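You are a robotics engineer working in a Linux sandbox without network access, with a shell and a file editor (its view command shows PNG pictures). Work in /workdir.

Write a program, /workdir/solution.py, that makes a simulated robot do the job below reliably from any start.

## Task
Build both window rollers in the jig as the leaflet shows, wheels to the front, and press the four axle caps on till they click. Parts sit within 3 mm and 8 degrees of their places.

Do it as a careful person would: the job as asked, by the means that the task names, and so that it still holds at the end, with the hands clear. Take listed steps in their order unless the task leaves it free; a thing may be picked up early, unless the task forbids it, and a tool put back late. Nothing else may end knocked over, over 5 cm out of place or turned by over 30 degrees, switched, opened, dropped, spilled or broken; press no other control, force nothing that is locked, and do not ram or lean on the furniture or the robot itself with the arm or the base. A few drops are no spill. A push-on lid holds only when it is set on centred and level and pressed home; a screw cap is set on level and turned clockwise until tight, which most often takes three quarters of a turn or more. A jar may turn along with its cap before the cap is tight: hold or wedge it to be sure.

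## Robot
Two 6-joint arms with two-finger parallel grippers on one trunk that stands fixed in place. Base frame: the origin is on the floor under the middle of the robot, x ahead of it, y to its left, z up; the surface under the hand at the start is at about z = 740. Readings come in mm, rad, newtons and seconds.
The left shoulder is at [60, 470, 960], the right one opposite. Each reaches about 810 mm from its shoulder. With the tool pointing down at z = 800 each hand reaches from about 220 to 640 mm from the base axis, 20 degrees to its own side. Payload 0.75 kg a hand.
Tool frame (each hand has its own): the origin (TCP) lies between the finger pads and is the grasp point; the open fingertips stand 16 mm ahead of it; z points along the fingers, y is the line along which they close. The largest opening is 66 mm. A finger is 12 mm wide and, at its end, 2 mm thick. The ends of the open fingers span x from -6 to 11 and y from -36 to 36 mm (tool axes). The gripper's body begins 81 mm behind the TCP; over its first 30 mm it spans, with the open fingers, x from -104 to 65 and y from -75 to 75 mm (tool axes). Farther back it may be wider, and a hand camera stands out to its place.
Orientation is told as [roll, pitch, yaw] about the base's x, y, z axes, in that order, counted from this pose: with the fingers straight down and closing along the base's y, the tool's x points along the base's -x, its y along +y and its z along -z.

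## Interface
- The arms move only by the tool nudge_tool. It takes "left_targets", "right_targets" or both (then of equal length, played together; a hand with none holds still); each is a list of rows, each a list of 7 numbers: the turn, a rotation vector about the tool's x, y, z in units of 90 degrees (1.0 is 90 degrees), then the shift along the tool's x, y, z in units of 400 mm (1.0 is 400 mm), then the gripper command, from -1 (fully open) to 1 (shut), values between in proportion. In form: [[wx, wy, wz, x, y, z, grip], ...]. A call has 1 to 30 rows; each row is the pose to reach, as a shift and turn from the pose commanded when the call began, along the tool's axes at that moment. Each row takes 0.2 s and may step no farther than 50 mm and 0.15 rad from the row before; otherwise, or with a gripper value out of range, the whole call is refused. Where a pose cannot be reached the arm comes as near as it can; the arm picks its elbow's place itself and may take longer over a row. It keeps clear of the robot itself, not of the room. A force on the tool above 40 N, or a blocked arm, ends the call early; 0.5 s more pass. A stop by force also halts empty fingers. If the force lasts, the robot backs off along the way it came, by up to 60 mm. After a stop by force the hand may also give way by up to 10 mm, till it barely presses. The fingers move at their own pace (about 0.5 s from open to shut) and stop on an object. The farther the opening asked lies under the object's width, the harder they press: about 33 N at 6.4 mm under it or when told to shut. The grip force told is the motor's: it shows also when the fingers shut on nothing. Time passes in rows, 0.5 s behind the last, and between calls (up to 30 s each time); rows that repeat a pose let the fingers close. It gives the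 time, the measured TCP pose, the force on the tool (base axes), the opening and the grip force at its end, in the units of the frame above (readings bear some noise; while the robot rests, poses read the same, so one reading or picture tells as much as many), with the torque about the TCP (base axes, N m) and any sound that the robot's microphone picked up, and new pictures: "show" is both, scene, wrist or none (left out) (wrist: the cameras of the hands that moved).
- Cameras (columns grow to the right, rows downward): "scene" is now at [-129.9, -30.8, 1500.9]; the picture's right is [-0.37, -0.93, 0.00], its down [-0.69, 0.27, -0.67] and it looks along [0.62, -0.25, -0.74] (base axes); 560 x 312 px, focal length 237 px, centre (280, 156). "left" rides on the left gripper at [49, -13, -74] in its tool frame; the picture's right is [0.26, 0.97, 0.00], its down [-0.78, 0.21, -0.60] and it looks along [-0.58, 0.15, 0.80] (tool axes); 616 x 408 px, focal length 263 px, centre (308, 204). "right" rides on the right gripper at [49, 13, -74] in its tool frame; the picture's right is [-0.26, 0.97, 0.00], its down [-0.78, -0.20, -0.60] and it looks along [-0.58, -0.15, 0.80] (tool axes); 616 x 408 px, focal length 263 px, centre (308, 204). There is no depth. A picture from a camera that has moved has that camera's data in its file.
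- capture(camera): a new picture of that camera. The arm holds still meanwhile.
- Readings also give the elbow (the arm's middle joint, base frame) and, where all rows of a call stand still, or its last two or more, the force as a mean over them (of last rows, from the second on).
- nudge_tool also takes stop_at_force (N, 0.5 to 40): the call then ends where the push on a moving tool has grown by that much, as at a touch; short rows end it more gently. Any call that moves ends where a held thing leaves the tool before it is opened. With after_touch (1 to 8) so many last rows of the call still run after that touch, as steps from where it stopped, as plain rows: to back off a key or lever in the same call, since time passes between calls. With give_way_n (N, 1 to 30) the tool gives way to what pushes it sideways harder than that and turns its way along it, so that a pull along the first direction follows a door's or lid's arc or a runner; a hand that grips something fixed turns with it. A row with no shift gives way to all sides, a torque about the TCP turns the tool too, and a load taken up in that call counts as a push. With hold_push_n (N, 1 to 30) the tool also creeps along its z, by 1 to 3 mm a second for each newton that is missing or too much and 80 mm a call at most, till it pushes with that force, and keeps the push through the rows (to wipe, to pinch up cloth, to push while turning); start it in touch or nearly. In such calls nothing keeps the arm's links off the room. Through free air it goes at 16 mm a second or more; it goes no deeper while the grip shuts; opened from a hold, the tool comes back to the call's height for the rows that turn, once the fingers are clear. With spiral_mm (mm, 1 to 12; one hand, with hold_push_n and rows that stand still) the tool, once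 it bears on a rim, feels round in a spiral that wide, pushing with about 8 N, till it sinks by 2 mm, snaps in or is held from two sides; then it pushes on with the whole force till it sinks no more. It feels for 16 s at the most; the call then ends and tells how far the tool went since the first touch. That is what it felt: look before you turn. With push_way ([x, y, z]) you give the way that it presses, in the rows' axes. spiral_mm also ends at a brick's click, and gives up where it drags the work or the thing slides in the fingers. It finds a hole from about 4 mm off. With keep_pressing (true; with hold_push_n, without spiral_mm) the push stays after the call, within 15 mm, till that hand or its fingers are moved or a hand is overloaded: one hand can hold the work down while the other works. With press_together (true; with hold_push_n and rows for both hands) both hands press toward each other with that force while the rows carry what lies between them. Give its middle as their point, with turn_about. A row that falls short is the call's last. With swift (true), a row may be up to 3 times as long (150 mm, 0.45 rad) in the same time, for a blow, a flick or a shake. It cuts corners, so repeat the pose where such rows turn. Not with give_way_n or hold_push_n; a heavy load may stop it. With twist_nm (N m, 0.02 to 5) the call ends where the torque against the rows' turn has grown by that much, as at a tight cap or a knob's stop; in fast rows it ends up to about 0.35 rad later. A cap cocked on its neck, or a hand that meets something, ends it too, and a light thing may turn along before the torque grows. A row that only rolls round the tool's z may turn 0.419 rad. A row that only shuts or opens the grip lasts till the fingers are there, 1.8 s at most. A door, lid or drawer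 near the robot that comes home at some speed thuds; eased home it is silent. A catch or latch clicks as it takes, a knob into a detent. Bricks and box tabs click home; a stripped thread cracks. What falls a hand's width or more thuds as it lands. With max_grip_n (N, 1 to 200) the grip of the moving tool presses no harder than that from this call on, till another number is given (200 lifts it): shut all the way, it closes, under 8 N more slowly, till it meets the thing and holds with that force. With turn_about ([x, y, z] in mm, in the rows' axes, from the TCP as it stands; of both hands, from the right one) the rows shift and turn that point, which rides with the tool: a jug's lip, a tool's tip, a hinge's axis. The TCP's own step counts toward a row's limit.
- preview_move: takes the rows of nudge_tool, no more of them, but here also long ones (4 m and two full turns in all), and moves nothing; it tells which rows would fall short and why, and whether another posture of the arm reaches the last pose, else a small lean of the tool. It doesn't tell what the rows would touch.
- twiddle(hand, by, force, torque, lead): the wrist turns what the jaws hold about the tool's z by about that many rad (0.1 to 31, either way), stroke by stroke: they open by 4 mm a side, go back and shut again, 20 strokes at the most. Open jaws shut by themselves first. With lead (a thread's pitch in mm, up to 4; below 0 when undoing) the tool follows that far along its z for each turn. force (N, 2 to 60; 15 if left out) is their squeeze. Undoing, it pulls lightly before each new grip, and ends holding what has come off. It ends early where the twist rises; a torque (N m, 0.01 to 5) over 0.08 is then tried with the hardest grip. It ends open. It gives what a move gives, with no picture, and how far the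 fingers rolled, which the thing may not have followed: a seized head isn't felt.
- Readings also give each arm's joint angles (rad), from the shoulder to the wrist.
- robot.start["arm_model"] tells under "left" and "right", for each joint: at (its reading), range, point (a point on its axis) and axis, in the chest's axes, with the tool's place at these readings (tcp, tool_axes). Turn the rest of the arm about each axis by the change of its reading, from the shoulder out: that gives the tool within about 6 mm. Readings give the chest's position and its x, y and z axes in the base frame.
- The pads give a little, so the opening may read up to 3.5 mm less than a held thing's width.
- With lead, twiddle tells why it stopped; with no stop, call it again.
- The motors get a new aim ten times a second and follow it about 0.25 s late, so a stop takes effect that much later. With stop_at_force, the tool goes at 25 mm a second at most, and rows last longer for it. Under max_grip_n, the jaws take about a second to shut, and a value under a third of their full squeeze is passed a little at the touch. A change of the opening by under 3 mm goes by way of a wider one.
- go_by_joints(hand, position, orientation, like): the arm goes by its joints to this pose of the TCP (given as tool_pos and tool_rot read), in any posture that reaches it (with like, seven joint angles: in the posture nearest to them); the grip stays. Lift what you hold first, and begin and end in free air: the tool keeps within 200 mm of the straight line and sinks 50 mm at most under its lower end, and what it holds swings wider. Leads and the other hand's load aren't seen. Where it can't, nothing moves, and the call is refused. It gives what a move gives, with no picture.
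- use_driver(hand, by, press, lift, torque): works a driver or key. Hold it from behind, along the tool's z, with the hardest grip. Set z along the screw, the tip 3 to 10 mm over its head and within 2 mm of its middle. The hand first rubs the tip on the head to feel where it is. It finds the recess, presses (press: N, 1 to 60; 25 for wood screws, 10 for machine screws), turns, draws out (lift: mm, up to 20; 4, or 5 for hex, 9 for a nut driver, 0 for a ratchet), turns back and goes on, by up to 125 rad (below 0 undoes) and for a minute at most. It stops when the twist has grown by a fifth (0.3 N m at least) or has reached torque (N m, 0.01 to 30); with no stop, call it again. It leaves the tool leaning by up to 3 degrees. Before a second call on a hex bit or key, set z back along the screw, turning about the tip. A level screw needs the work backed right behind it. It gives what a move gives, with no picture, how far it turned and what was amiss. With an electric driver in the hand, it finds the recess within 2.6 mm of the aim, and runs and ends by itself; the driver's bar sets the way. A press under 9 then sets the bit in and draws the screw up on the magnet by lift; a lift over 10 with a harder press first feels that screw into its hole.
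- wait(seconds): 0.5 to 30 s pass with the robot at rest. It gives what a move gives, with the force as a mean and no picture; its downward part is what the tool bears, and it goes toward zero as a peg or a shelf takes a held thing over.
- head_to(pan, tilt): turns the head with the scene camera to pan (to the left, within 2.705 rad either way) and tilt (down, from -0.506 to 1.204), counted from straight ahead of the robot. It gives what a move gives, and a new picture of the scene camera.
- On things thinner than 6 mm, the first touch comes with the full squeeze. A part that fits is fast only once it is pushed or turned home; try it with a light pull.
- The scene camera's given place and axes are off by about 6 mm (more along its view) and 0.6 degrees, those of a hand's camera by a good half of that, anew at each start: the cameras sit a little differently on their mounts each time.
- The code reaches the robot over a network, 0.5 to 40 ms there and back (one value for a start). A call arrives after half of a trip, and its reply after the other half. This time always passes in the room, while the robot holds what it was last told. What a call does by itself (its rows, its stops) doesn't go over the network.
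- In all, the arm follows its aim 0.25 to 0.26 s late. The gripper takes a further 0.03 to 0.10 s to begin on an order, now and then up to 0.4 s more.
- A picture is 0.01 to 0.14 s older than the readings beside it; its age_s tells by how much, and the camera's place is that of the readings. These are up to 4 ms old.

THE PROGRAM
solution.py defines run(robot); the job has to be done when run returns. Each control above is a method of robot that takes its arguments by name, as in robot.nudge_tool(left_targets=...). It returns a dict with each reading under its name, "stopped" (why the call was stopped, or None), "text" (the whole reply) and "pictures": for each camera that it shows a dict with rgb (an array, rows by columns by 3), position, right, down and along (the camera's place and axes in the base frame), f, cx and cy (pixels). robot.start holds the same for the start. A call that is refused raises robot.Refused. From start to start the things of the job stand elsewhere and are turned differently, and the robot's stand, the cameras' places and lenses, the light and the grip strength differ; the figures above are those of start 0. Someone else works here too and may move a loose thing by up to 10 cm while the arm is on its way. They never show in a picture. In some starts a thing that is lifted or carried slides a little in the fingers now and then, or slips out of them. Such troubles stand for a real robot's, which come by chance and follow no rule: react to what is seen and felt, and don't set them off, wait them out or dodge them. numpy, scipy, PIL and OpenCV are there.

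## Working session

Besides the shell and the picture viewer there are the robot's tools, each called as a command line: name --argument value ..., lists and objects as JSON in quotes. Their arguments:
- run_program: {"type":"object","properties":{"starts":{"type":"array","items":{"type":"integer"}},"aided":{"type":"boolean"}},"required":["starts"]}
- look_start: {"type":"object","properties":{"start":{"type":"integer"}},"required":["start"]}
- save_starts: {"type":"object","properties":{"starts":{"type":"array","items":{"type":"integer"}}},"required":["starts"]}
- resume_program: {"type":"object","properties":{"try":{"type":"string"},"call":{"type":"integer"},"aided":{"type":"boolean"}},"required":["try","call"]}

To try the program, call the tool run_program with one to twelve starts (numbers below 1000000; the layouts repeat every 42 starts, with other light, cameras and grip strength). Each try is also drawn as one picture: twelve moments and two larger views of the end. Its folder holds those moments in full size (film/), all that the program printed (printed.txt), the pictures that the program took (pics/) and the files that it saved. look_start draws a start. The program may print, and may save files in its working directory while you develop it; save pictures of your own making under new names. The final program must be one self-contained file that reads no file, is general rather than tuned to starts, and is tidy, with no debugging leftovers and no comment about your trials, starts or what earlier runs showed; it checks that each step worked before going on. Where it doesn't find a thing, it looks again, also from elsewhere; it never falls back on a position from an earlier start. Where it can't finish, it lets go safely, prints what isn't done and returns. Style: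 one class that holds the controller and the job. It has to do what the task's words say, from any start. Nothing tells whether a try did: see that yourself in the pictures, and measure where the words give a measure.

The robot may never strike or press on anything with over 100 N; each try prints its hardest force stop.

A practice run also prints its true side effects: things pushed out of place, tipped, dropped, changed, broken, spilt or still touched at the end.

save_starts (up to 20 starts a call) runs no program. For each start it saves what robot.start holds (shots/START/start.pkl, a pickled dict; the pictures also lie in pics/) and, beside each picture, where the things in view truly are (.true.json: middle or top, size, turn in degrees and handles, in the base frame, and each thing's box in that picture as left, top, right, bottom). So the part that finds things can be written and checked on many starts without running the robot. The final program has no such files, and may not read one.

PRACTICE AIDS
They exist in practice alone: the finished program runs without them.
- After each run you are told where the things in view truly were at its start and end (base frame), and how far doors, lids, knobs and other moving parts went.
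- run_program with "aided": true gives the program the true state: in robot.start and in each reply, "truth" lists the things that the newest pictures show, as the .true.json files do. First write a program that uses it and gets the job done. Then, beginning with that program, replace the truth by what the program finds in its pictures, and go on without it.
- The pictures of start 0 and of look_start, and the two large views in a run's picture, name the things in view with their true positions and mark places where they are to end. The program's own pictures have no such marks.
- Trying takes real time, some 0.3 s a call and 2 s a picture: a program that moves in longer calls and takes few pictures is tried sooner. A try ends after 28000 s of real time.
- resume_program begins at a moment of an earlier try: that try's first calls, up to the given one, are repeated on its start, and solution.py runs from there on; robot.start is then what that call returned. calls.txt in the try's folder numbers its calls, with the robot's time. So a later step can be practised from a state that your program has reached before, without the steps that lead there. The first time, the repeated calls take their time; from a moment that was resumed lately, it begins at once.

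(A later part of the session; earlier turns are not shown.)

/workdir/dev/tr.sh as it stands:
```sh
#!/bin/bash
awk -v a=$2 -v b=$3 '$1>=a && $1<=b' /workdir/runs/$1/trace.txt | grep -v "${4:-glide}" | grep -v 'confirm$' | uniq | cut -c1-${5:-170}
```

```bash
cd /workdir && for x in "025_start326 404 431" "025_start326 470 492" "028_start352 385 426" "025_start338 525 549"; do echo "== $x"; dev/tr.sh $x 'glide\|ADD\|fly\|look\|search\|pick$\|place$' 125 | grep -v 'slide.* z [1-9]\.\| z 1[0-9]\.' | sed 's/dq.*//' | tail -42; done
```

```text
== 025_start326 404 431
 404 PLAN plate right grip w24 az111 lean46 cost 5.3 [ 453.9 -199.6  740.   179.9] -> [623.1  -5.1 770.8 -90. ] seat clock 86
 407  slide err [-0.26 -0.27  0.34] z 43.0 
 409  open 35 35.0
 410  slide err [0.84 0.1  1.1 ] z 28.0 
 411  slide err [0.95 0.86 0.16] z 22.0 
 413  open 0 22.7
 414  slide err [-0.04 -1.79 -3.4 ] z 40.0 
 415   held [-8.65 -1.53 19.24] tilt [ 0.03 -0.15] w 22.7
 416  slide err [-0.09 -0.7  -2.16] z 66.0 
 418   held [-8.42 -1.39 19.06] tilt [-0.82 -0.05] w 22.7
 418  align
 419   slide err [-1.68 -0.82 -4.57] z 53.1 
 420    held [-8.29 -1.4  18.73] tilt [-0.62  0.27] w 22.7
 421   slide err [-1.68 -1.91 -4.1 ] z 53.1 
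 422    held [-8.16 -1.4  18.53] tilt [-0.2   0.22] w 22.7
 423   slide err [ 1.   -1.35 -0.33] z 53.2 
 424    held [-8.12 -1.4  18.52] tilt [ 0.3 -0.4] w 22.7
 425    slide err [2.23 0.21 4.89] z 48.7 
 425   lower to 17.8 got 22.7 [-0.4, -0.4, 1.4]
 426    held [-8.13 -1.41 18.47] tilt [ 0.64 -0.91] w 22.7
 427    slide err [-1.58 -1.44 -2.53] z 44.7 
 427   lower to 13.8 got 11.3 [-1.0, -0.1, 4.7]
 427  insert
 428    slide err [ 2.37 -0.66  1.  ] z 36.7 
 428   lower to 5.8 got 6.8 [-7.0, -6.9, 3.0]
 429    slide err [4.65 0.95 7.12] z 29.4 
 429   lower to -1.5 got 5.6 [-5.1, -7.2, 4.8]
 429  align
 430   slide err [-0.7   0.73  0.7 ] z 53.2 
 431    held [-8.13 -1.41 18.47] tilt [ 0.34 -0.41] w 3.1
 431   MISHAP align the plate slipped out
 431 free_hand
== 025_start326 470 492
 470  open 35 35.0
 471  slide err [ 0.2   0.45 -1.98] z 28.0 
 472  slide err [0.8  0.58 2.62] z 22.0 
 474  open 0 22.7
 475  slide err [-2.25 -2.93 -2.95] z 40.0 
 476   held [-9.36 -1.77 20.06] tilt [-0.17 -0.28] w 22.7
 477  slide err [-2.76 -2.93 -3.28] z 66.0 
 479   held [-9.14 -1.72 19.93] tilt [-0.22  0.5 ] w 22.7
 479  align
 480   slide err [-2.1  -1.34 -5.12] z 53.1 
 481    held [-8.99 -1.63 19.53] tilt [-0.84  0.21] w 22.7
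 482   slide err [-2.35 -3.32 -6.86] z 53.1 
 483    held [-8.86 -1.58 19.32] tilt [-1.04 -0.05] w 22.7
 484   slide err [1.69 0.56 2.64] z 53.1 
 485    held [-8.83 -1.51 19.14] tilt [ 0.39 -0.41] w 22.7
 486    slide err [0.93 0.73 0.55] z 48.6 
 486   lower to 17.8 got 18.4 [-1.6, -2.2, 0.0]
 487    held [-8.71 -1.53 19.1 ] tilt [ 0.52 -0.47] w 22.7
 488    slide err [-0.9  -2.8  -3.14] z 44.6 
 488   lower to 13.8 got 10.7 [-0.8, -0.1, 3.4]
 488  insert
 489    slide err [ 1.63 -1.01  3.18] z 36.6 
 489   lower to 5.8 got 9.0 [-7.8, -7.4, 5.4]
 490    slide err [1.71 0.67 3.82] z 29.3 
 490   lower to -1.5 got 2.3 [-4.7, -5.2, 3.2]
 490  align
 491   slide err [0.   0.31 0.92] z 53.1 
 492    held [-8.71 -1.53 19.1 ] tilt [-0.19 -0.19] w 3.1
 492   MISHAP align the plate slipped out
 492 free_hand
== 028_start352 385 426
 399  slide err [-1.48 -0.91 -3.53] z 40.0 
 400   held [-9.44 -1.25 18.87] tilt [-0.24  0.4 ] w 22.6
 401  slide err [-1.76 -1.62 -3.91] z 66.0 
 403   held [-9.96 -1.46 18.99] tilt [-0.07  0.32] w 22.6
 403  align
 404   slide err [-0.71 -2.46 -4.53] z 53.1 
 405    held [-10.03  -1.44  18.75] tilt [-0.21  0.58] w 22.6
 406   slide err [-1.1  -1.36 -5.65] z 53.1 
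 407    held [-10.02  -1.42  18.63] tilt [-0.21 -0.04] w 22.6
 408    slide err [1.29 2.21 3.61] z 48.6 
 408   lower to 17.8 got 21.4 [-7.4, -7.7, 2.1]
 409    held [-9.5  -1.32 18.83] tilt [ 0.3  -0.98] w 22.6
 410    slide err [-1.92 -2.05 -2.28] z 44.6 
 410   lower to 13.8 got 11.5 [-6.8, -7.0, 3.2]
 410  insert
 411    slide err [0.93 0.07 0.4 ] z 36.6 
 411   lower to 5.8 got 6.2 [-10.6, -10.8, 3.5]
 412    slide err [3.28 0.57 4.98] z 29.3 
 412   lower to -1.5 got 3.5 [-10.3, -10.7, 5.5]
 412  align
 413   slide err [0.13 0.78 0.4 ] z 53.1 
 414    held [-9.5  -1.32 18.83] tilt [-0.05 -0.49] w 22.6
 414    held [-10.35  -1.11  15.13] tilt [-1.76  8.45] w 22.6
 415   slide err [-1.2   1.49  2.02] z 53.1 
 416    held [-10.65  -1.03  15.55] tilt [ 0.97 -1.5 ] w 22.6
 417   slide err [-0.74  1.59  0.4 ] z 53.1 
 418    held [-10.41  -1.17  15.44] tilt [-0.28  0.05] w 22.6
 419   slide err [-0.12 -0.08  0.13] z 53.1 
 420    held [-10.49  -1.32  15.5 ] tilt [ 0.39 -0.92] w 22.6
 421    slide err [-0.04 -0.15 -0.28] z 48.6 
 421   lower to 17.8 got 17.5 [-5.1, -5.1, 2.6]
 422    held [-10.61  -1.43  15.67] tilt [ 0.46 -0.81] w 22.6
 423    slide err [1.04 0.28 0.98] z 44.6 
 423   lower to 13.8 got 14.8 [-3.3, -4.1, 1.6]
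 423  insert
 424    slide err [ 1.26 -0.54  4.98] z 36.6 
 424   lower to 5.8 got 10.8 [-7.2, -8.3, 5.5]
 424  align
 425   slide err [-0.06  0.66 -0.47] z 53.1 
 426    held [-10.96  -1.44  16.73] tilt [-0.47 -0.57] w 3.0
 426   MISHAP align the plate slipped out
 426 free_hand
== 025_start338 525 549
 525  slide err [ 0.04 -0.71 -0.68] z 22.0 
 527  open 0 22.6
 528  slide err [1.08 1.59 0.85] z 40.0 
 529   held [-7.96 -0.96 18.96] tilt [ 1.27 -0.13] w 22.6
 530  slide err [0.41 0.27 1.53] z 66.0 
 532   held [-7.94 -0.98 18.94] tilt [-0.48  0.7 ] w 22.6
 532  align
 533   slide err [-1.58 -2.42 -6.44] z 53.2 
 534    held [-7.97 -0.97 18.86] tilt [-0.06  0.36] w 22.6
 535    slide err [3.27 2.8  5.35] z 48.7 
 535   lower to 17.8 got 23.2 [-7.0, -8.4, 1.4]
 536    held [-7.97 -0.95 18.88] tilt [ 0.84 -0.77] w 22.6
 537    slide err [ 1.2  -0.71 -0.03] z 44.7 
 537   lower to 13.8 got 13.8 [2.3, 1.9, 0.6]
 537  insert
 538    slide err [1.   1.17 5.28] z 36.7 
 538   lower to 5.8 got 11.1 [-7.7, -8.6, 3.2]
 538  align
 539   slide err [ 0.25 -0.14  1.95] z 53.2 
 540    held [-8.27 -1.22 18.72] tilt [ 0.09 -0.32] w 22.6
 541   slide err [-1.33 -1.18 -2.08] z 53.2 
 542    held [-8.31 -1.35 18.79] tilt [ 0.16 -0.16] w 22.6
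 543    slide err [1.17 0.83 4.11] z 48.7 
 543   lower to 17.8 got 21.9 [-6.8, -7.3, 1.5]
 544    held [-8.26 -1.34 18.67] tilt [0.37 0.46] w 22.6
 545    slide err [1.14 2.49 2.13] z 44.7 
 545   lower to 13.8 got 15.9 [-1.1, -2.2, 1.0]
 545  insert
 546    slide err [ 1.61 -0.55  2.92] z 36.7 
 546   lower to 5.8 got 8.7 [-6.0, -6.2, 3.1]
 547    slide err [3.71 1.   9.07] z 29.4 
 547   lower to -1.5 got 7.6 [-2.3, -3.1, 5.0]
 547  align
 548   slide err [1.3  1.2  3.23] z 53.2 
 549    held [-8.26 -1.34 18.67] tilt [ 0.93 -0.58] w 3.1
 549   MISHAP align the plate slipped out
 549 free_hand
```

```bash
cd /workdir && cmp solution.py tmp/final_032.py && echo same && wc -l solution.py src/*.py && ls runs 2>/dev/null | tail -5; ls
```

```text
same
  1759 solution.py
   156 src/find.py
   904 src/job.py
   221 src/kin.py
   147 src/plan.py
   134 src/shapes.py
   197 src/vision.py
  3518 total
rp_016_start68
rp_016_start7
rp_016_start74
rp_020_start300
rp_020_start304
__pycache__
build.sh
dev
pics
runs
shots
solution.py
src
start0
tmp
view
```

```bash
cd /workdir && grep -n "def " src/job.py
```

```text
17:def new_arm(name, slot):
28:    def __init__(self, robot):
37:    def joints(self, arm):
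40:    def grip_width(self, arm):
43:    def tool(self, arm, q=None):
48:    def joints_for(self, arm, pose):
53:    def posture(self, arm, pose):
59:    def mount(self, arm):
63:    def place_view(self, arm, view):
67:    def new_thing(self, kind, shape, pose, spread, holder=None, on=None):
74:    def believe(self, thing, pose, spread, holder=None, on=None):
82:    def loosen(self, thing, spread):
86:    def learn(self, fit):
97:    def forget(self, thing):
100:    def lose(self, thing, pose):
105:    def is_loose(self, thing):
108:    def missing(self, kind):
111:    def reliefs(self, without=None):
117:    def picture(self, arm):
132:    def expect(self, arm, thing):
146:    def hiding(self, arm, view, thing):
155:    def in_view(self, arm, view, thing):
160:    def sight(self, arm, view, thing, start=None):
172:    def locate(self, arm, view, things):
188:    def recognise(self, arm, view, thing, start):
202:    def look(self, arm, view=None):
225:    def is_bare(self, places):
228:    def bench_in(self, view, cell):
244:    def discover(self, arm, view, kinds, cell=1.5):
261:    def add(self, arm, view, kind, fit):
277:    def clue(self, arm, view, kind):
298:    def call(self, name, **arguments):
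307:    def sync(self, arm):
315:    def drive(self, arm, aims, **options):
328:    def glide(self, arm, aims, pace=40.0):
340:    def follow(self, arm, path, pace=40.0, free=True):
350:    def slide(self, arm, point, goal, wrist=None, pace=15.0, free=True):
366:    def poise(self, arm, goal, height, point=TIP, level_at=None):
371:    def miss(self, arm, goal, height, point):
375:    def sink(self, arm, goal, height, point, pace=8.0, free=True):
380:    def rise(self, arm, height):
389:    def set_opening(self, arm, opening):
395:    def routes(self, arm, goal):
412:    def fly(self, arm, goal, parking=False):
435:    def park(self, arm):
441:    def costs(self, arm, kind, holds, poses, maps, seated=False):
465:    def free_spots(self, part, maps):
473:    def distrust(self, grip):
478:    def plan(self, kind, parts, seats):
490:        def consider(cost, hand, part, grip, tool, seat=None):
518:    def vantage(self, arm, point, distance):
529:    def look_at(self, arm, point, distance):
541:    def calibrate(self, arm, view):
551:    def find_jig(self, view, around, step, spread):
559:    def spot_jig(self):
571:    def measure_jig(self):
584:    def survey(self):
598:    def inspect(self, spot, distance):
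606:    def hunt(self, kind, spot):
620:    def search(self, kind):
633:    def confirm(self, arm, part):
643:    def straddle(self, arm, goal, leeway):
655:    def pick(self, plan):
681:    def holds(self, arm):
684:    def look_holding(self, arm):
699:    def goal_of(self, plan):
704:    def lower(self, plan, height, free=False):
708:    def align(self, plan, entry):
722:    def press(self, arm, point, clicks):
732:    def insert(self, plan, leeway):
746:    def release(self, plan):
763:    def put_on_bench(self, plan):
771:    def put_in_seat(self, plan):
779:    def place(self, plan):
789:    def sits(self, arm, view, part):
804:    def check_seat(self, arm, view, part):
816:    def has_landed(self, part, seat):
827:    def free_hand(self, arm):
843:    def attempt(self, step, *arguments):
856:    def insist(self, step, *arguments):
860:    def move_part(self, kind, seats):
875:    def fill(self, kind):
886:    def assemble(self):
896:    def build(self):
903:def run(robot):
```

```bash
cd /workdir && sed -n 295,440p src/job.py
```

```text
    # Moving the arms.

    def call(self, name, **arguments):
        """Works a control, keeps its reply and counts the caps that are heard to snap on or to pop off."""
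        try:
            self.reading = getattr(self.robot, name)(**arguments)
        except self.robot.Refused as refusal:
            raise RuntimeError(str(refusal)) from refusal
        for sounds in re.findall('heard:.*', self.reading['text']):
            self.clicks += sounds.count('snap') - sounds.count('pop')

    def sync(self, arm):
        """Goes by the joints to where the arm is, after which its aim is known exactly."""
        q = self.joints(arm)
        pose, like = forward(arm.name, q)[0], np.insert(q * SENSE[arm.name], 2, 0)
        self.call('go_by_joints', hand=arm.name, position=pose[:3, 3].tolist(), like=like.tolist(),
                  orientation=Rotation.from_matrix(pose[:3, :3] @ DOWN).as_euler('xyz').tolist())
        arm.aim = q

    def drive(self, arm, aims, **options):
        """Sends joint aims as rows."""
        for first in range(0, len(aims), 20):
            batch = np.array(aims[first:first + 20])
            steps = np.linalg.inv(forward(arm.name, arm.aim)[0]) @ forward(arm.name, batch)[0]
            rows = np.c_[turn_of(steps[:, :3, :3]) / (np.pi / 2), steps[:, :3, 3] / 400,
                         np.full(len(batch), 1 - 2 * arm.opening / WIDE)]
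            self.call('nudge_tool', **{arm.name + '_targets': rows.tolist()}, **options)
            arm.aim = batch[-1]
            if self.reading['stopped'] or 'out of reach' in self.reading['text']:
                arm.aim = self.joints(arm)
                raise RuntimeError('the %s arm was stopped: %s' % (arm.name, self.reading['stopped'] or 'out of reach'))

    def glide(self, arm, aims, pace=40.0):
        """Eases the aim along a path of joint aims, at up to pace millimetres a row."""
        aims = np.vstack([arm.aim, aims])
        poses = forward(arm.name, aims)[0]
        shifts = np.linalg.norm(np.diff(poses[:, :3, 3], axis=0), axis=1) / pace
        turns = np.linalg.norm(turn_of(poses[1:, :3, :3] @ np.swapaxes(poses[:-1, :3, :3], 1, 2)), axis=1) / 0.125
        length = np.r_[0, np.cumsum(np.max([shifts, turns, np.abs(np.diff(aims, axis=0)).max(1) / 0.2], 0) + 1e-9)]
        count = int(length[-1]) + 4
        speeds = np.minimum(1, 0.4 * np.arange(1, count + 1)) * np.r_[np.ones(count - 3), 0.6, 0.25, 0.05]
        marks = np.r_[np.cumsum(speeds) / speeds.sum(), 1] * length[-1]
        self.drive(arm, np.stack([np.interp(marks, length, column) for column in aims.T], 1))

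    def follow(self, arm, path, pace=40.0, free=True):
        """Leads the joints' readings along a path, aiming past it by the friction, which is learnt in free air."""
        ahead, back = friction_lag(arm.name, path[1:])
        ways, lag = np.diff(path, axis=0), path[0] - arm.aim
        lags = np.where(ways > 1e-6, ahead + arm.play[0], np.where(ways < -1e-6, back + arm.play[1], lag))
        self.glide(arm, np.stack([path[:-1] - lags, path[1:] - lags], 1).reshape(-1, 6), pace)
        if free:
            surprise = np.clip(self.joints(arm) - path[-1], -0.008, 0.008) * (0.8, 0.8, 0.8, 0.3, 0.3, 0.3)
            arm.play = np.clip(arm.play + surprise * [ways[-1] > 1e-6, ways[-1] < -1e-6], -0.02, 0.02)

    def slide(self, arm, point, goal, wrist=None, pace=15.0, free=True):
        """Takes a point of the tool straight to a goal by the three large joints; the wrist goes to its angles."""
        q = self.joints(arm)
        start, path = carried(self.tool(arm, q), point), [q]
        count = 1 + int(np.linalg.norm(goal - start) / 12)
        for share in np.arange(1, count + 1) / count:
            q = np.r_[q[:3], path[0][3:] + (0 if wrist is None else share * (wrist - path[0][3:]))]
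            for _ in range(3):
                now = carried(self.tool(arm, q), point)
                slopes = jacobian(arm.name, q + arm.error[JOINTS], now)[:3, :3]
                q = q + np.r_[np.linalg.solve(slopes, start + share * (goal - start) - now), 0, 0, 0]
            path.append(q)
        if not 0.3 < q[2] < 3:
            raise RuntimeError('the %s arm cannot reach' % arm.name)
        self.follow(arm, np.array(path), pace, free)

    def poise(self, arm, goal, height, point=TIP, level_at=None):
        """Brings the tool over a pose, turned so that it will have that pose's axes at the height level_at."""
        wrist = self.posture(arm, raised(goal, height if level_at is None else level_at))[3:]
        self.slide(arm, point, carried(goal, point) + height * UP, wrist)

    def miss(self, arm, goal, height, point):
        """How far a point of the tool is from that height over its goal."""
        return carried(goal, point) + height * UP - carried(self.tool(arm), point)

    def sink(self, arm, goal, height, point, pace=8.0, free=True):
        """Takes a point of the tool to that height over its goal, and tells at which height it has come to rest."""
        self.slide(arm, point, carried(goal, point) + height * UP, pace=pace, free=free)
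        return -self.miss(arm, goal, 0, point)[2]

    def rise(self, arm, height):
        """Lifts the fingertips straight to this height over the bench; the tool keeps its axes if the arm lets it."""
        tool = self.tool(arm)
        tip = carried(tool, TIP)
        lift = TABLE + height - tip[2]
        q = self.joints_for(arm, raised(tool, lift))
        if lift > 1:
            self.slide(arm, TIP, tip + lift * UP, q[3:] if q[2] > 0.43 else None, free=False)

    def set_opening(self, arm, opening):
        """Moves the fingers, and tells how far apart they stop."""
        arm.opening = min(opening, WIDE)
        self.drive(arm, [arm.aim] * 3)
        return self.grip_width(arm)

    def routes(self, arm, goal):
        """Joint paths to a posture, low ones first; those that keep a load level come before the others."""
        start, share = self.joints(arm), np.linspace(0, 1, 41)
        first, last = self.tool(arm, start), self.tool(arm, goal)
        swing = np.arctan2(last[1, 1], last[0, 1]) - np.arctan2(first[1, 1], first[0, 1])
        bump = np.minimum(1, 1.6 * np.sin(np.pi * share))
        for back, lift in ((0, 0), (0, 30), (0, 70), (60, 30), (0, 130), (120, 70), (0, 200)):
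            way = ramp(share, 0.1, 0.9) if lift > 30 or back else share
            for angle in swing + np.array([0, -2, 2]) * np.pi:
                rest = turn_of(about(2, -angle) @ last[:3, :3] @ first[:3, :3].T)
                rots = about(2, way * angle) @ Rotation.from_rotvec(np.outer(way, rest)).as_matrix() @ first[:3, :3]
                line = first[:3, 3] + np.outer(way, last[:3, 3] - first[:3, 3]) + np.outer(bump, (-back, 0, lift))
                path = self.joints_for(arm, frame(rots, line))
                if np.isfinite(awkwardness(path[1:-1])).all() and np.abs(np.diff(path, axis=0)).max() < 0.3:
                    yield path
            yield start + np.outer(way, goal - start) + np.outer(bump, [0, -lift - back, 1.5 * back, 0, 0, 0]) / 550

    def fly(self, arm, goal, parking=False):
        """Moves to a posture by the clearest route, after the other arm has made room."""
        for other in self.arms:
            if other is not arm and not other.parked and not parking:
                self.park(other)
        maps, own = self.reliefs(), finger_points(self.grip_width(arm))
        if arm.load:
            own = np.vstack([own, apply(arm.load.pose, arm.load.shape.points[::5])])
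        best, fewest = None, np.inf
        for path in self.routes(arm, goal):
            tools = self.tool(arm, path)
            points = np.concatenate([apply(tools, own), body_points(arm.name, path, tools)], 1)
            gaps, narrows = clearance(maps.fair, points), (clearance(maps.wide, points) < 10).sum()
            if gaps.min() > min(6, gaps[0] - 1, gaps[-1] - 1) and narrows < fewest:
                best, fewest = path, narrows
            if fewest == 0:
                break
        if best is None:
            raise RuntimeError('no clear way for the %s arm' % arm.name)
        arm.parked = False
        self.follow(arm, best)
        arm.parked = parking

    def park(self, arm):
        rest = inverse(arm.name, frame(DOWN, SHOULDER[arm.name] + (270, 0, 70)))
        self.fly(arm, np.r_[rest[:5], np.clip(self.joints(arm)[5], -2, 2)], parking=True)

    # Planning.
```

```bash
cd /workdir && sed -n 436,520p src/job.py; sed -n 628,904p src/job.py
```

```text
        rest = inverse(arm.name, frame(DOWN, SHOULDER[arm.name] + (270, 0, 70)))
        self.fly(arm, np.r_[rest[:5], np.clip(self.joints(arm)[5], -2, 2)], parking=True)

    # Planning.

    def costs(self, arm, kind, holds, poses, maps, seated=False):
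        """For each pose of a part and each grip (held so): the least cost over its symmetry, and that tool pose.

        All grips are listed twice, for the wrist rolled either way, since a load stays level while it keeps to one.
        """
        facts = KINDS[kind]
        spins = flat(0, 0, 0, np.arange(facts.turns) * 2 * np.pi / facts.turns)
        tools = poses[:, None, None] @ spins @ holds[:, None]
        openings = np.array([grip.width + 5 if seated else grip.opening for grip in facts.grips])
        q = self.joints_for(arm, tools)
        cost = np.maximum(awkwardness(q), awkwardness(self.joints_for(arm, raised(tools, CARRY))))
        for some in np.array_split(np.argwhere(np.isfinite(cost)), 1 + cost.size // 8000):
            at = tuple(some.T)
            fingers = apply(tools[at], finger_points(openings[at[1]]))
            body = np.concatenate([body_points(arm.name, q[at], tools[at]),
                                   apply(raised(tools[at], 30), finger_points(WIDE)[::3])], 1)
            clear = (clearance(maps.close, fingers) > 0) & (clearance(maps.fair, body) > 5)
            narrow = 0.5 * (clearance(maps.fair, fingers) < 0) + 1.5 * (clearance(maps.wide, body) < 9)
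            cost[at] += np.where(clear, narrow, np.inf)
        cost += 4 * ramp(-tools[..., 2, 0], 0.3, 0.8)  # A camera under the hand sees little.
        cost = np.hstack([cost + 0.4 * np.fmax(0, side * q[..., 5]) for side in (-1, 1)])
        best = cost.argmin(2)[..., None, None, None]
        return cost.min(2), np.take_along_axis(np.hstack([tools, tools]), best, 2)[:, :, 0]

    def free_spots(self, part, maps):
        """Poses on the bench where a part can be put down to be taken anew."""
        x, y, yaw = np.mgrid[-195:50:30, -225:260:30, 0:2 * np.pi / KINDS[part.kind].turns:np.pi / 6].reshape(3, -1)
        spots = self.jig.pose @ flat(x, y, 0, yaw)
        points = apply(spots, part.shape.points[::4] * (1, 1, 0))
        on_bench = (points[..., :2] - self.jig.pose[:2, 3] > np.array(BENCH_AREA)[:, 0] + 22).all((1, 2))
        return spots[on_bench & (clearance(maps.wide, points) > -2)]

    def distrust(self, grip):
        """A cost for being like the grips that have failed in this step."""
        return sum(np.exp(-np.linalg.norm(grip.pose - bad.pose) / 5)
                   for bad in self.failed_grips if bad.width == grip.width)

    def plan(self, kind, parts, seats):
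        """The cheapest next move of a part: straight to a seat, or to a spot from which it can get there."""
        facts, maps, plans = KINDS[kind], self.reliefs(parts[0] if is_fallen(parts[0]) else None), []
        extra = np.tile([grip.cost + self.distrust(grip) for grip in facts.grips], 2)
        final = extra + np.tile([np.inf if grip.lean > STEEP else 0 for grip in facts.grips], 2)
        holds = np.array([grip.pose for grip in facts.grips])
        rests = np.array([tipped(SHAPES[kind], grip) for grip in facts.grips]) @ holds
        sources = np.array([part.pose for part in parts])
        goals = raised(np.array([seat_pose(seat) for seat in seats]), facts.release)
        takes = [self.costs(arm, kind, holds, sources, maps) for arm in self.arms]
        puts = [self.costs(arm, kind, holds, goals, maps, seated=True) for arm in self.arms]

        def consider(cost, hand, part, grip, tool, seat=None):
            arm, way = self.arms[hand], (2 * facts.grips)[grip]
            plans.append(SimpleNamespace(cost=cost + 0.3 * arm.parked, arm=arm, part=parts[part], grip=way, seat=seat,
                                         take=np.linalg.inv(sources[part]) @ takes[hand][1][part, grip],
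                                         put=tool, goal=tool @ np.linalg.inv(way.pose)))

        for hand in (0, 1):
            total = takes[hand][0][:, None] + puts[hand][0] + final
            part, seat, grip = np.unravel_index(total.argmin(), total.shape)
            consider(total.min(), hand, part, grip, puts[hand][1][seat, grip], seats[seat])
        if min(plan.cost for plan in plans) > 3:
            for part in range(len(parts)):
                maps = self.reliefs(parts[part])
                spots = self.free_spots(parts[part], maps)
                stops = [self.costs(arm, kind, rests, spots, maps) for arm in self.arms]
                onward = np.min([(stop[0] + put[0].min(0) + final).min(1) for stop, put in zip(stops, puts)], 0)
                for hand in (0, 1):
                    total = takes[hand][0][part] + stops[hand][0] + extra + np.minimum(onward, 20)[:, None] + 1.5
                    spot, grip = np.unravel_index(total.argmin(), total.shape)
                    consider(total.min(), hand, part, grip, stops[hand][1][spot, grip])
        best = min(plans, key=lambda plan: plan.cost)
        if not np.isfinite(best.cost):
            self.lose(parts[0], sources[0])
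            raise RuntimeError('no way to take a %s' % kind)
        return best

    # Finding the jig and the parts.

    def vantage(self, arm, point, distance):
        """The best clear posture from which to see a point about that far beyond the fingers, if there is one."""
        rots = leaning(*np.mgrid[0:2 * np.pi:np.pi / 12, 0.1:0.75:0.1].reshape(2, -1))
        for spot in spots:
            self.hunt(kind, spot)

    # Taking a part.

    def confirm(self, arm, part):
        """Looks at a loose part before it is taken, and makes sure which way round it lies."""
        view = self.look(arm)
        fit = best_way_round(view, part.kind, view.back @ part.pose, 1.0)
        seen = fit and part.score and any(thing is part for thing in self.things)
        if not seen or abs(yaw_of(np.linalg.inv(view.back @ part.pose) @ fit.pose)) > 1:
            self.lose(part, part.pose)
            self.discover(arm, view, [part.kind])
            raise RuntimeError('a %s is not where it was seen' % part.kind)

    def straddle(self, arm, goal, leeway):
        """Lowers the open fingers to a pose, within their own plane, and tells whether they have come near enough."""
        up = UP - goal[2, 1] * goal[:3, 1]
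        over = {height: frame(goal[:3, :3], goal[:3, 3] + height * (up / up[2] - UP)) for height in (17, 11)}
        self.poise(arm, over[17], 17, level_at=0)
        self.sink(arm, over[11], 11, TIP)
        for height in (0.3, 0, 0):
            if self.sink(arm, goal, height, TIP, free=False) < 1.3:
                break
        axes = np.array([np.cross(goal[:3, 1], up), goal[:3, 1], up])
        return (np.abs(axes @ self.miss(arm, goal, -0.3, TIP)) < leeway * np.array([2.0, 2.5, 1.7])).all()

    def pick(self, plan):
        arm, part, grip = plan.arm, plan.part, plan.grip
        arm.opening = WIDE
        self.fly(arm, self.posture(arm, raised(part.pose @ plan.take, CARRY)))
        self.confirm(arm, part)
        self.poise(arm, part.pose @ plan.take, 32)
        self.confirm(arm, part)
        self.set_opening(arm, grip.opening)
        for leeway in (1.0, 1.2, 1.6):
            goal = part.pose @ plan.take
            if self.straddle(arm, goal, leeway):
                break
            self.spread[arm.slot, arm.slot][SLACK, SLACK] += np.diag([2, 2, 2, 0, 0, 0])
            self.look(arm)
        else:
            raise RuntimeError('the fingers did not get down to the %s' % part.kind)
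        width = self.set_opening(arm, 0)
        if not max(grip.width - 4.5, 0.4) < width < grip.width + 2:
            raise RuntimeError('the %s is not in the fingers' % part.kind)
        held = np.linalg.inv(self.tool(arm)) @ part.pose
        held[1, 3] -= carried(held @ plan.take, TIP)[1]  # The fingers centre it as they shut.
        self.believe(part, held, [0.8, 0.4, 0.6, 0.02, 0.03, 0.03], arm)
        arm.load, arm.load_width, arm.source = part, width, goal
        self.rise(arm, max(40, tip_height(goal) + 25))
        self.look_holding(arm)

    def holds(self, arm):
        return self.grip_width(arm) > arm.load_width - min(4, arm.load_width / 2)

    def look_holding(self, arm):
        """Looks at the load and what lies under it; a load that has slid in the fingers is sought anew."""
        load = arm.load
        self.loosen(load, [0.3, 0.1, 0.3, 0.005, 0.01, 0.005])
        view = self.look(arm)
        if not self.holds(arm):
            raise RuntimeError('the %s slipped out' % load.kind)
        if not load.score:
            self.loosen(load, [2.5, 0.5, 2.5, 0.05, 0.15, 0.05])
            self.look(arm, view)
        if not load.score:
            raise RuntimeError('the %s cannot be seen in the fingers' % load.kind)

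    # Putting it down.

    def goal_of(self, plan):
        """The tool's pose with its load at the target, as both are believed to be now."""
        target, held = seat_pose(plan.seat) if plan.seat else plan.goal, plan.part.pose
        return spun(target, plan.put @ held, plan.part.kind) @ np.linalg.inv(held)

    def lower(self, plan, height, free=False):
        """Takes the load to that height over its target, and tells at which height it has come to rest."""
        return self.sink(plan.arm, self.goal_of(plan), height, plan.part.pose[:3, 3], 4, free)

    def align(self, plan, entry):
        """Brings the load to just over its entry, by sight."""
        arm, part = plan.arm, plan.part
        for _ in range(4):
            self.poise(arm, self.goal_of(plan), entry + 11, part.pose[:3, 3], entry)
            self.look_holding(arm)
            goal = raised(self.goal_of(plan), entry)
            gap = twist_between(self.tool(arm, np.r_[self.posture(arm, goal)[:3], self.joints(arm)[3:]]), goal)
            if np.linalg.norm(gap[3:]) < max(0.6 / part.shape.radius, 0.012):
                break
        self.lower(plan, entry + 6.5, free=True)
        self.look_holding(arm)
        self.lower(plan, entry + 2.5, free=True)

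    def press(self, arm, point, clicks):
        """Presses straight down with a point of the tool, harder and harder, until there have been so many clicks."""
        q, rest = self.joints(arm), arm.aim
        give = -jacobian(arm.name, q + arm.error[JOINTS], carried(self.tool(arm), point))[2] / 1000 / STIFFNESS
        for force in (4, 7, 10, 13, 16, 20):
            if self.clicks < clicks:
                self.glide(arm, [rest + force * give], 6)
        self.glide(arm, [0.65 * rest + 0.35 * arm.aim], 15)
        return self.clicks >= clicks

    def insert(self, plan, leeway):
        """Lowers the load into its seat, and tells whether it got there, but for this share of its way in."""
        facts, clicks, point = KINDS[plan.part.kind], self.clicks + 1, plan.part.pose[:3, 3]
        for target in (max(facts.entry - 5.5, facts.release - 1), facts.release - 1.5, facts.release - 1.5):
            height = self.lower(plan, target)
            aside = np.linalg.norm(self.miss(plan.arm, self.goal_of(plan), 0, point)[:2])
            if height > facts.entry - 0.6 or aside > 2.6:
                return False
            if plan.part.kind == 'cap':
                return self.press(plan.arm, point, clicks)
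            if height + max(0, aside - 1.2) < facts.home + leeway * (facts.entry - facts.home):
                return True
        return False

    def release(self, plan):
        """Lets go and looks; fingers that reach in between the wheels and the wall open little, lest they wedge."""
        arm, part = plan.arm, plan.part
        fingers = apply(self.tool(arm), finger_points(plan.grip.width + 5))
        deep = plan.seat and part.kind == 'spacer' and clearance(self.reliefs().close, fingers) < 0.5
        part.pose, part.seat, arm.load = self.tool(arm) @ part.pose, plan.seat, None
        if plan.seat:
            self.believe(part, seated_pose(part), [0.7, 0.7, 2.5, 0.04, 0.04, 0.02], on=plan.seat.on)
        else:
            self.believe(part, flat(*part.pose[:2, 3], TABLE, yaw_of(part.pose)), [1.5, 1.5, 0.1, 0.001, 0.001, 0.03])
        self.set_opening(arm, arm.load_width + 3.3 if deep else plan.grip.width + 5)
        if plan.grip.lean > STEEP:  # The part stands on its edge, and may lean on a finger.
            self.slide(arm, TIP, carried(self.tool(arm), TIP - (0, 0, 16)), free=False)
        self.rise(arm, CARRY)
        self.set_opening(arm, WIDE)
        return self.look(arm)

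    def put_on_bench(self, plan):
        if clearance(self.reliefs().fair, apply(plan.goal, plan.part.shape.points)) < -2:
            raise RuntimeError('something lies where the %s was to be put down' % plan.part.kind)
        self.poise(plan.arm, self.goal_of(plan), 12, plan.part.pose[:3, 3], 0)
        self.lower(plan, 1)
        self.lower(plan, -2)
        self.release(plan)

    def put_in_seat(self, plan):
        for leeway in (0, 0.1, 0.2, 0.3):
            self.align(plan, KINDS[plan.part.kind].entry)
            if self.insert(plan, leeway) and self.holds(plan.arm):
                self.check_seat(plan.arm, self.release(plan), plan.part)
                return
        raise RuntimeError('the %s does not go in' % plan.part.kind)

    def place(self, plan):
        arm = plan.arm
        self.rise(arm, CARRY)
        self.fly(arm, self.posture(arm, raised(plan.put, min(CARRY, CARRY + 8 - tip_height(plan.put)))))
        self.look_holding(arm)
        if plan.seat:
            self.put_in_seat(plan)
        else:
            self.put_on_bench(plan)

    def sits(self, arm, view, part):
        """Whether a part shows in its seat, or a cap has clicked and stayed; if not, it is where it was last seen."""
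        seen = part.pose
        self.believe(part, seated_pose(part), [0.5, 0.5, 0.3, 0.004, 0.004, 0.01], on=part.seat.on)
        if part.kind == 'cap':
            if self.clicks >= sum(thing.kind == 'cap' and not self.is_loose(thing) for thing in self.things):
                return True
        else:
            fit = self.sight(arm, view, part)
            if fit and fit.surprise < 4 and fit.score > max(0.38, part.score - 0.12):
                self.learn(fit)
                return True
        self.believe(part, seen, [2, 2, 3, 0.06, 0.06, 0.04], on=part.seat.on)
        return False

    def check_seat(self, arm, view, part):
        """Makes sure that a part sits, from elsewhere too if need be; one that does not is to be taken anew."""
        for distance in (70, 110, None):
            if self.sits(arm, view, part):
                return
            other = distance and self.look_at(arm, seated_pose(part)[:3, 3], distance)
            view = self.look(arm, other) if other else view
        part.seat = None
        if not part.score:
            self.lose(part, part.pose)
        raise RuntimeError('the %s does not sit right' % part.kind)

    def has_landed(self, part, seat):
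        """Whether a part that has fallen sits in this seat."""
        if is_near(part, seat):
            for arm, view in self.inspect(part.pose[:3, 3], 70):
                part.seat = seat
                if not self.sits(arm, view, part):
                    part.seat = None
        return part.seat is seat

    # The job.

    def free_hand(self, arm):
        """After a mishap: puts a load back where it was taken, and gets the hand up and open."""
        load, arm.load = arm.load, None
        if load:
            self.lose(load, self.tool(arm) @ load.pose)
            if self.set_opening(arm, 0) > 1.2:
                self.rise(arm, CARRY + 12)
                self.fly(arm, self.posture(arm, raised(arm.source, CARRY)))
                self.poise(arm, arm.source, 12, level_at=0)
                self.sink(arm, arm.source, 0, TIP, 4, free=False)
                self.lose(load, arm.source)
        self.set_opening(arm, self.grip_width(arm) + 6)
        self.rise(arm, CARRY + 12)
        self.set_opening(arm, WIDE)
        self.sync(arm)

    def attempt(self, step, *arguments):
        """Takes a step with free hands, and tells whether it worked."""
        try:
            for arm in self.arms:
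                if self.troubled and not arm.parked:
                    self.free_hand(arm)
            self.troubled = False
            step(*arguments)
        except (RuntimeError, ValueError, cv2.error) as mishap:
            print('That did not work:', mishap)
            self.troubled, self.mishaps = True, self.mishaps + 1
        return not self.troubled

    def insist(self, step, *arguments):
        """Attempts a step up to three times, and tells whether it worked."""
        return any(self.attempt(step, *arguments) for _ in range(3))

    def move_part(self, kind, seats):
        """Takes one part of a kind, a fallen one first, to one of these seats or to a better place for that."""
        self.search(kind)
        parts = [thing for thing in self.things if thing.kind == kind and self.is_loose(thing)]
        if not parts:
            raise RuntimeError('no %s was found' % kind)
        parts = list(filter(is_fallen, parts))[:1] or parts
        if any(self.has_landed(parts[0], seat) for seat in seats):
            return
        plan = self.plan(kind, parts, seats)
        self.failed_grips.append(plan.grip)
        self.pick(plan)
        self.place(plan)
        self.failed_grips.pop()

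    def fill(self, kind):
        """One step of the leaflet: a part of this kind goes to each of its seats. Tells how many stay empty."""
        facts, self.mishaps, self.failed_grips = KINDS[kind], 0, []
        seats = [SimpleNamespace(on=thing, pose=pose) for thing in self.things
                 if thing.kind == facts.on and not self.is_loose(thing) for pose in facts.seats]
        for _ in range(4 * len(seats) + 8):
            if seats and self.mishaps < 10:
                self.attempt(self.move_part, kind, seats)
            seats = [seat for seat in seats if not any(thing.seat is seat for thing in self.things)]
        return len(seats)

    def assemble(self):
        """Follows the leaflet as far as it can, and tells how far that is."""
        if not self.insist(self.survey):
            return 'Not done: the jig was not found, so nothing is built.'
        for kind in KINDS:
            empty = self.fill(kind)
            if empty:
                return 'Not done: %d of the %ss, and all that comes after them in the leaflet.' % (empty, kind)
        return 'Both rollers are built.'

    def build(self):
        outcome = self.assemble()
        for arm in self.arms:
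            self.insist(self.park, arm)
        print(outcome)


def run(robot):
    RollerBuilder(robot).build()
```

```bash
cd /workdir && cat src/plan.py
```

```text
# The parts: how they are gripped and where they go.

LEANS = (5, 15, 25, 33, 39, 43, 46, 55, 65, 75)  # Degrees by which the fingers may lean from the vertical.
STEEP = np.radians(50)  # With more lean, a part can be picked up but not be set down level.


def grips(x, y, low, touch, azimuths, width, opening, cost=0.0, ahead=0.0, leans=LEANS):
    """Ways to pinch a part at (x, y): the fingertips' middle at the height touch, their corners not under low."""
    ways = []
    for azimuth in np.radians(azimuths):
        for lean in np.radians(leans):
            rot, past = leaning(azimuth, lean), ahead * np.sin(lean) * np.array([np.cos(azimuth), np.sin(azimuth)])
            middle = np.r_[past + (x, y), max(touch, low + 4.9 * np.sin(lean))]
            ways.append(SimpleNamespace(pose=frame(rot, middle - rot @ TIP), width=width, opening=opening, lean=lean,
                                        cost=cost + (lean - 0.4) ** 2 + 0.5 * ramp(lean, 0.68, 0.8)))
    return ways


def rim_grips(x, y, z, azimuths, width, cost):
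    """Ways to pinch a part that has fallen over between its top and its bottom, the fingertips at (x, y, z)."""
    rots = [leaning(azimuth, np.pi / 2) @ about(2, side * np.pi / 2)
            for azimuth in np.radians(azimuths) for side in (-1, 1)]
    return [SimpleNamespace(pose=frame(rot, (x, y, z) - rot @ TIP), width=width, opening=width + 10, lean=np.pi / 2,
                            cost=cost) for rot in rots]


def housing_grips():
    """By the back wall, or else by an axle; when it has fallen over, also by the long side that is up."""
    ways = grips(0, 12.75, 6.6, 9, (0, 180), 4.5, 13)
    for x in (-31, 31):
        for azimuth in range(0, 360, 20):
            along = np.cos(np.radians(azimuth))  # Held lengthwise, its ends are out of the camera's sight.
            cost = 1.3 + along ** 2 + along ** 4 + 0.7 * (x * along > 10)
            ways += grips(x, -7, 13, 17, [azimuth], 6, 16, cost, 3, (15, 27, 36, 43))
        ways += grips(x, -7, 14, 0, (70, 90, 110), 6, 16, 1.3, 3, (60, 75, 90, 105))
        ways += rim_grips(0.6 * x, -8, 2.25, range(60, 121, 15), 4.5, 3)
    return ways + rim_grips(0, 8, 7.35, range(240, 301, 15), 14.7, 3)


def spacer_grips():
    """By two opposite sides, by two opposite corners, or by its faces."""
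    ways = grips(0, 0, 5.3, 0, [0], 20.8, 31, ahead=4) + grips(0, 0, 5.3, 0, [90], 24.6, 35, ahead=4)
    for skew, cost in ((0, 1.5), (5, 1.6), (10, 3)):
        ways += grips(0, 0, 4.2, 0, np.unique(np.add.outer((50, 130), (-skew, skew))), 32, 42, cost, 6 + skew / 6)
    return ways + rim_grips(0, 0, 4.7, range(0, 180, 12), 9.4, 3)


def plate_grips():
    """By the faces of the upright tab, by its ends, or by a long edge when the plate lies upside down."""
    return (grips(0, 4, 6.5, 9, (0, 180), 3.1, 14) + grips(0, 4, 7, 11, (90, 270), 24, 35, 0.5, 2)
            + grips(0, 4, 7, 11, (78, 102, 258, 282), 24, 35, 1.0, 3)
            + grips(0, 4, 7, 11, (69, 111, 249, 291), 23.5, 35, 2.0, 4)
            + [grip for x in (-22, 22) for y in (-7, 7)
               for grip in rim_grips(x, y, 1.25, np.arange(-30, 31, 15) - 90 * np.sign(y), 2.5, 3)])


# The kinds, in the leaflet's order. Their seats are poses on the kind of thing named by "on". Over its seat, a part
# first meets it at the height "entry", is safely caught by it under "home", and is let go at about "release".
# It looks the same after a "turns"-th of a full turn, and also upside down if it is "two_faced".
KINDS = {
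    'housing': SimpleNamespace(
        on='jig', seats=[flat(x, 0, 16, -np.pi / 2) for x in (34, -34)], entry=7.8, home=2.2, release=0,
        turns=1, two_faced=False, grips=housing_grips()),
    'wheel': SimpleNamespace(
        on='housing', seats=[flat(x, -7, 4.5) for x in (-31, 31)], entry=21.5, home=18.3, release=13,
        turns=24, two_faced=True, grips=grips(0, 0, 1.8, 4.3, [0], 29.6, 40, ahead=2)),
    'spacer': SimpleNamespace(
        on='housing', seats=[flat(0, -3.2, 4.5)], entry=8.4, home=7.1, release=6.8,
        turns=2, two_faced=True, grips=spacer_grips()),
    'plate': SimpleNamespace(
        on='housing', seats=[flat(0, 0, 14.7)], entry=11.3, home=3.5, release=0,
        turns=1, two_faced=False, grips=plate_grips()),
    'cap': SimpleNamespace(
        on='housing', seats=[flat(x, -7, 17.2) for x in (-31, 31)], entry=8.8, home=0, release=0,
        turns=24, two_faced=False, grips=grips(0, 0, 3, 5.5, [0], 13.9, 25, ahead=2)),
}


def tipped(shape, grip):
    """How a grip puts a part down over a spot: a steep one sets it on its edge, from where it falls flat."""
    edge = np.round(0.9 * np.cross(UP, grip.pose[:3, 2]) / np.sin(grip.lean))
    rot = turn(edge / np.linalg.norm(edge) * (grip.lean - 0.66) * (grip.lean > STEEP))
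    return frame(rot, -(shape.points @ rot[2]).min() * UP)


def spun(target, pose, kind):
    """Of the poses that look like the target, the one that is turned most like this pose."""
    step = 2 * np.pi / KINDS[kind].turns
    return target @ flat(0, 0, 0, step * np.round(yaw_of(np.linalg.inv(target) @ pose) / step))


def seat_pose(seat):
    return seat.on.pose @ seat.pose


def seated_pose(part):
    return spun(seat_pose(part.seat), part.pose, part.kind)


def is_fallen(part):
    return part.pose[2, 3] > TABLE + 3 or part.pose[2, 2] < 0.99


def is_near(part, seat):
    """Whether a part that has fallen might lie in a seat."""
    pose = np.linalg.inv(spun(seat_pose(seat), part.pose, part.kind)) @ part.pose
    twist = abs(yaw_of(pose)) if len(part.shape.boxes) else 0
    return np.linalg.norm(pose[:3, 3] / (3, 3, 5)) < 1 and twist < 0.08 and pose[2, 2] > 0.98


def overlaps(thing, other):
    """Whether the other thing stands so near that both cannot be where they seem."""
    reach = thing.shape.points[:, :2].max(0) + other.shape.points[:, :2].max(0).min() - 2
    place = np.abs((np.linalg.inv(thing.pose) @ other.pose)[:3, 3])
    if is_fallen(thing) or is_fallen(other):
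        return thing.kind == other.kind and np.linalg.norm(place) < 8
    return np.linalg.norm(place[:2] / reach, 4 if len(thing.shape.boxes) else 2) < 1


# Keeping clear of things.

def map_cells(points):
    """Where points lie on a height map."""
    return points[..., 1::-1] + (900, 0)


def relief(placed):
    """Maps of the height over the bench, with everything widened by 1 mm (close), 4 mm (fair) and 11 mm (wide)."""
    heights, pieces = np.zeros((1000, 1800), np.float32), []
    heights[:190] = 100  # The robot's own stand.
    for shape, pose in placed:
        pieces += [apply(pose, np.stack(np.meshgrid(*box.T), -1).reshape(-1, 3)) for box in shape.boxes]
        pieces += [apply(pose, np.array([(x + radius * np.cos(a), y + radius * np.sin(a), z)
                                         for a in np.arange(16) * np.pi / 8 for z in ends]))
                   for x, y, radius, *ends in shape.posts]
    for piece in sorted(pieces, key=lambda piece: piece[:, 2].max()):
        hull = cv2.convexHull(map_cells(piece).round().astype(np.int32))
        cv2.fillConvexPoly(heights, hull, piece[:, 2].max() - TABLE)
    return SimpleNamespace(**{name: cv2.dilate(heights, cv2.getStructuringElement(cv2.MORPH_ELLIPSE, (size, size)))
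                              for name, size in (('close', 3), ('fair', 9), ('wide', 23))})


def clearance(heights, points):
    """How far the lowest of each set of points stays above a height map."""
    return (points[..., 2] - TABLE - lookup(heights, map_cells(points))).min(-1)
```

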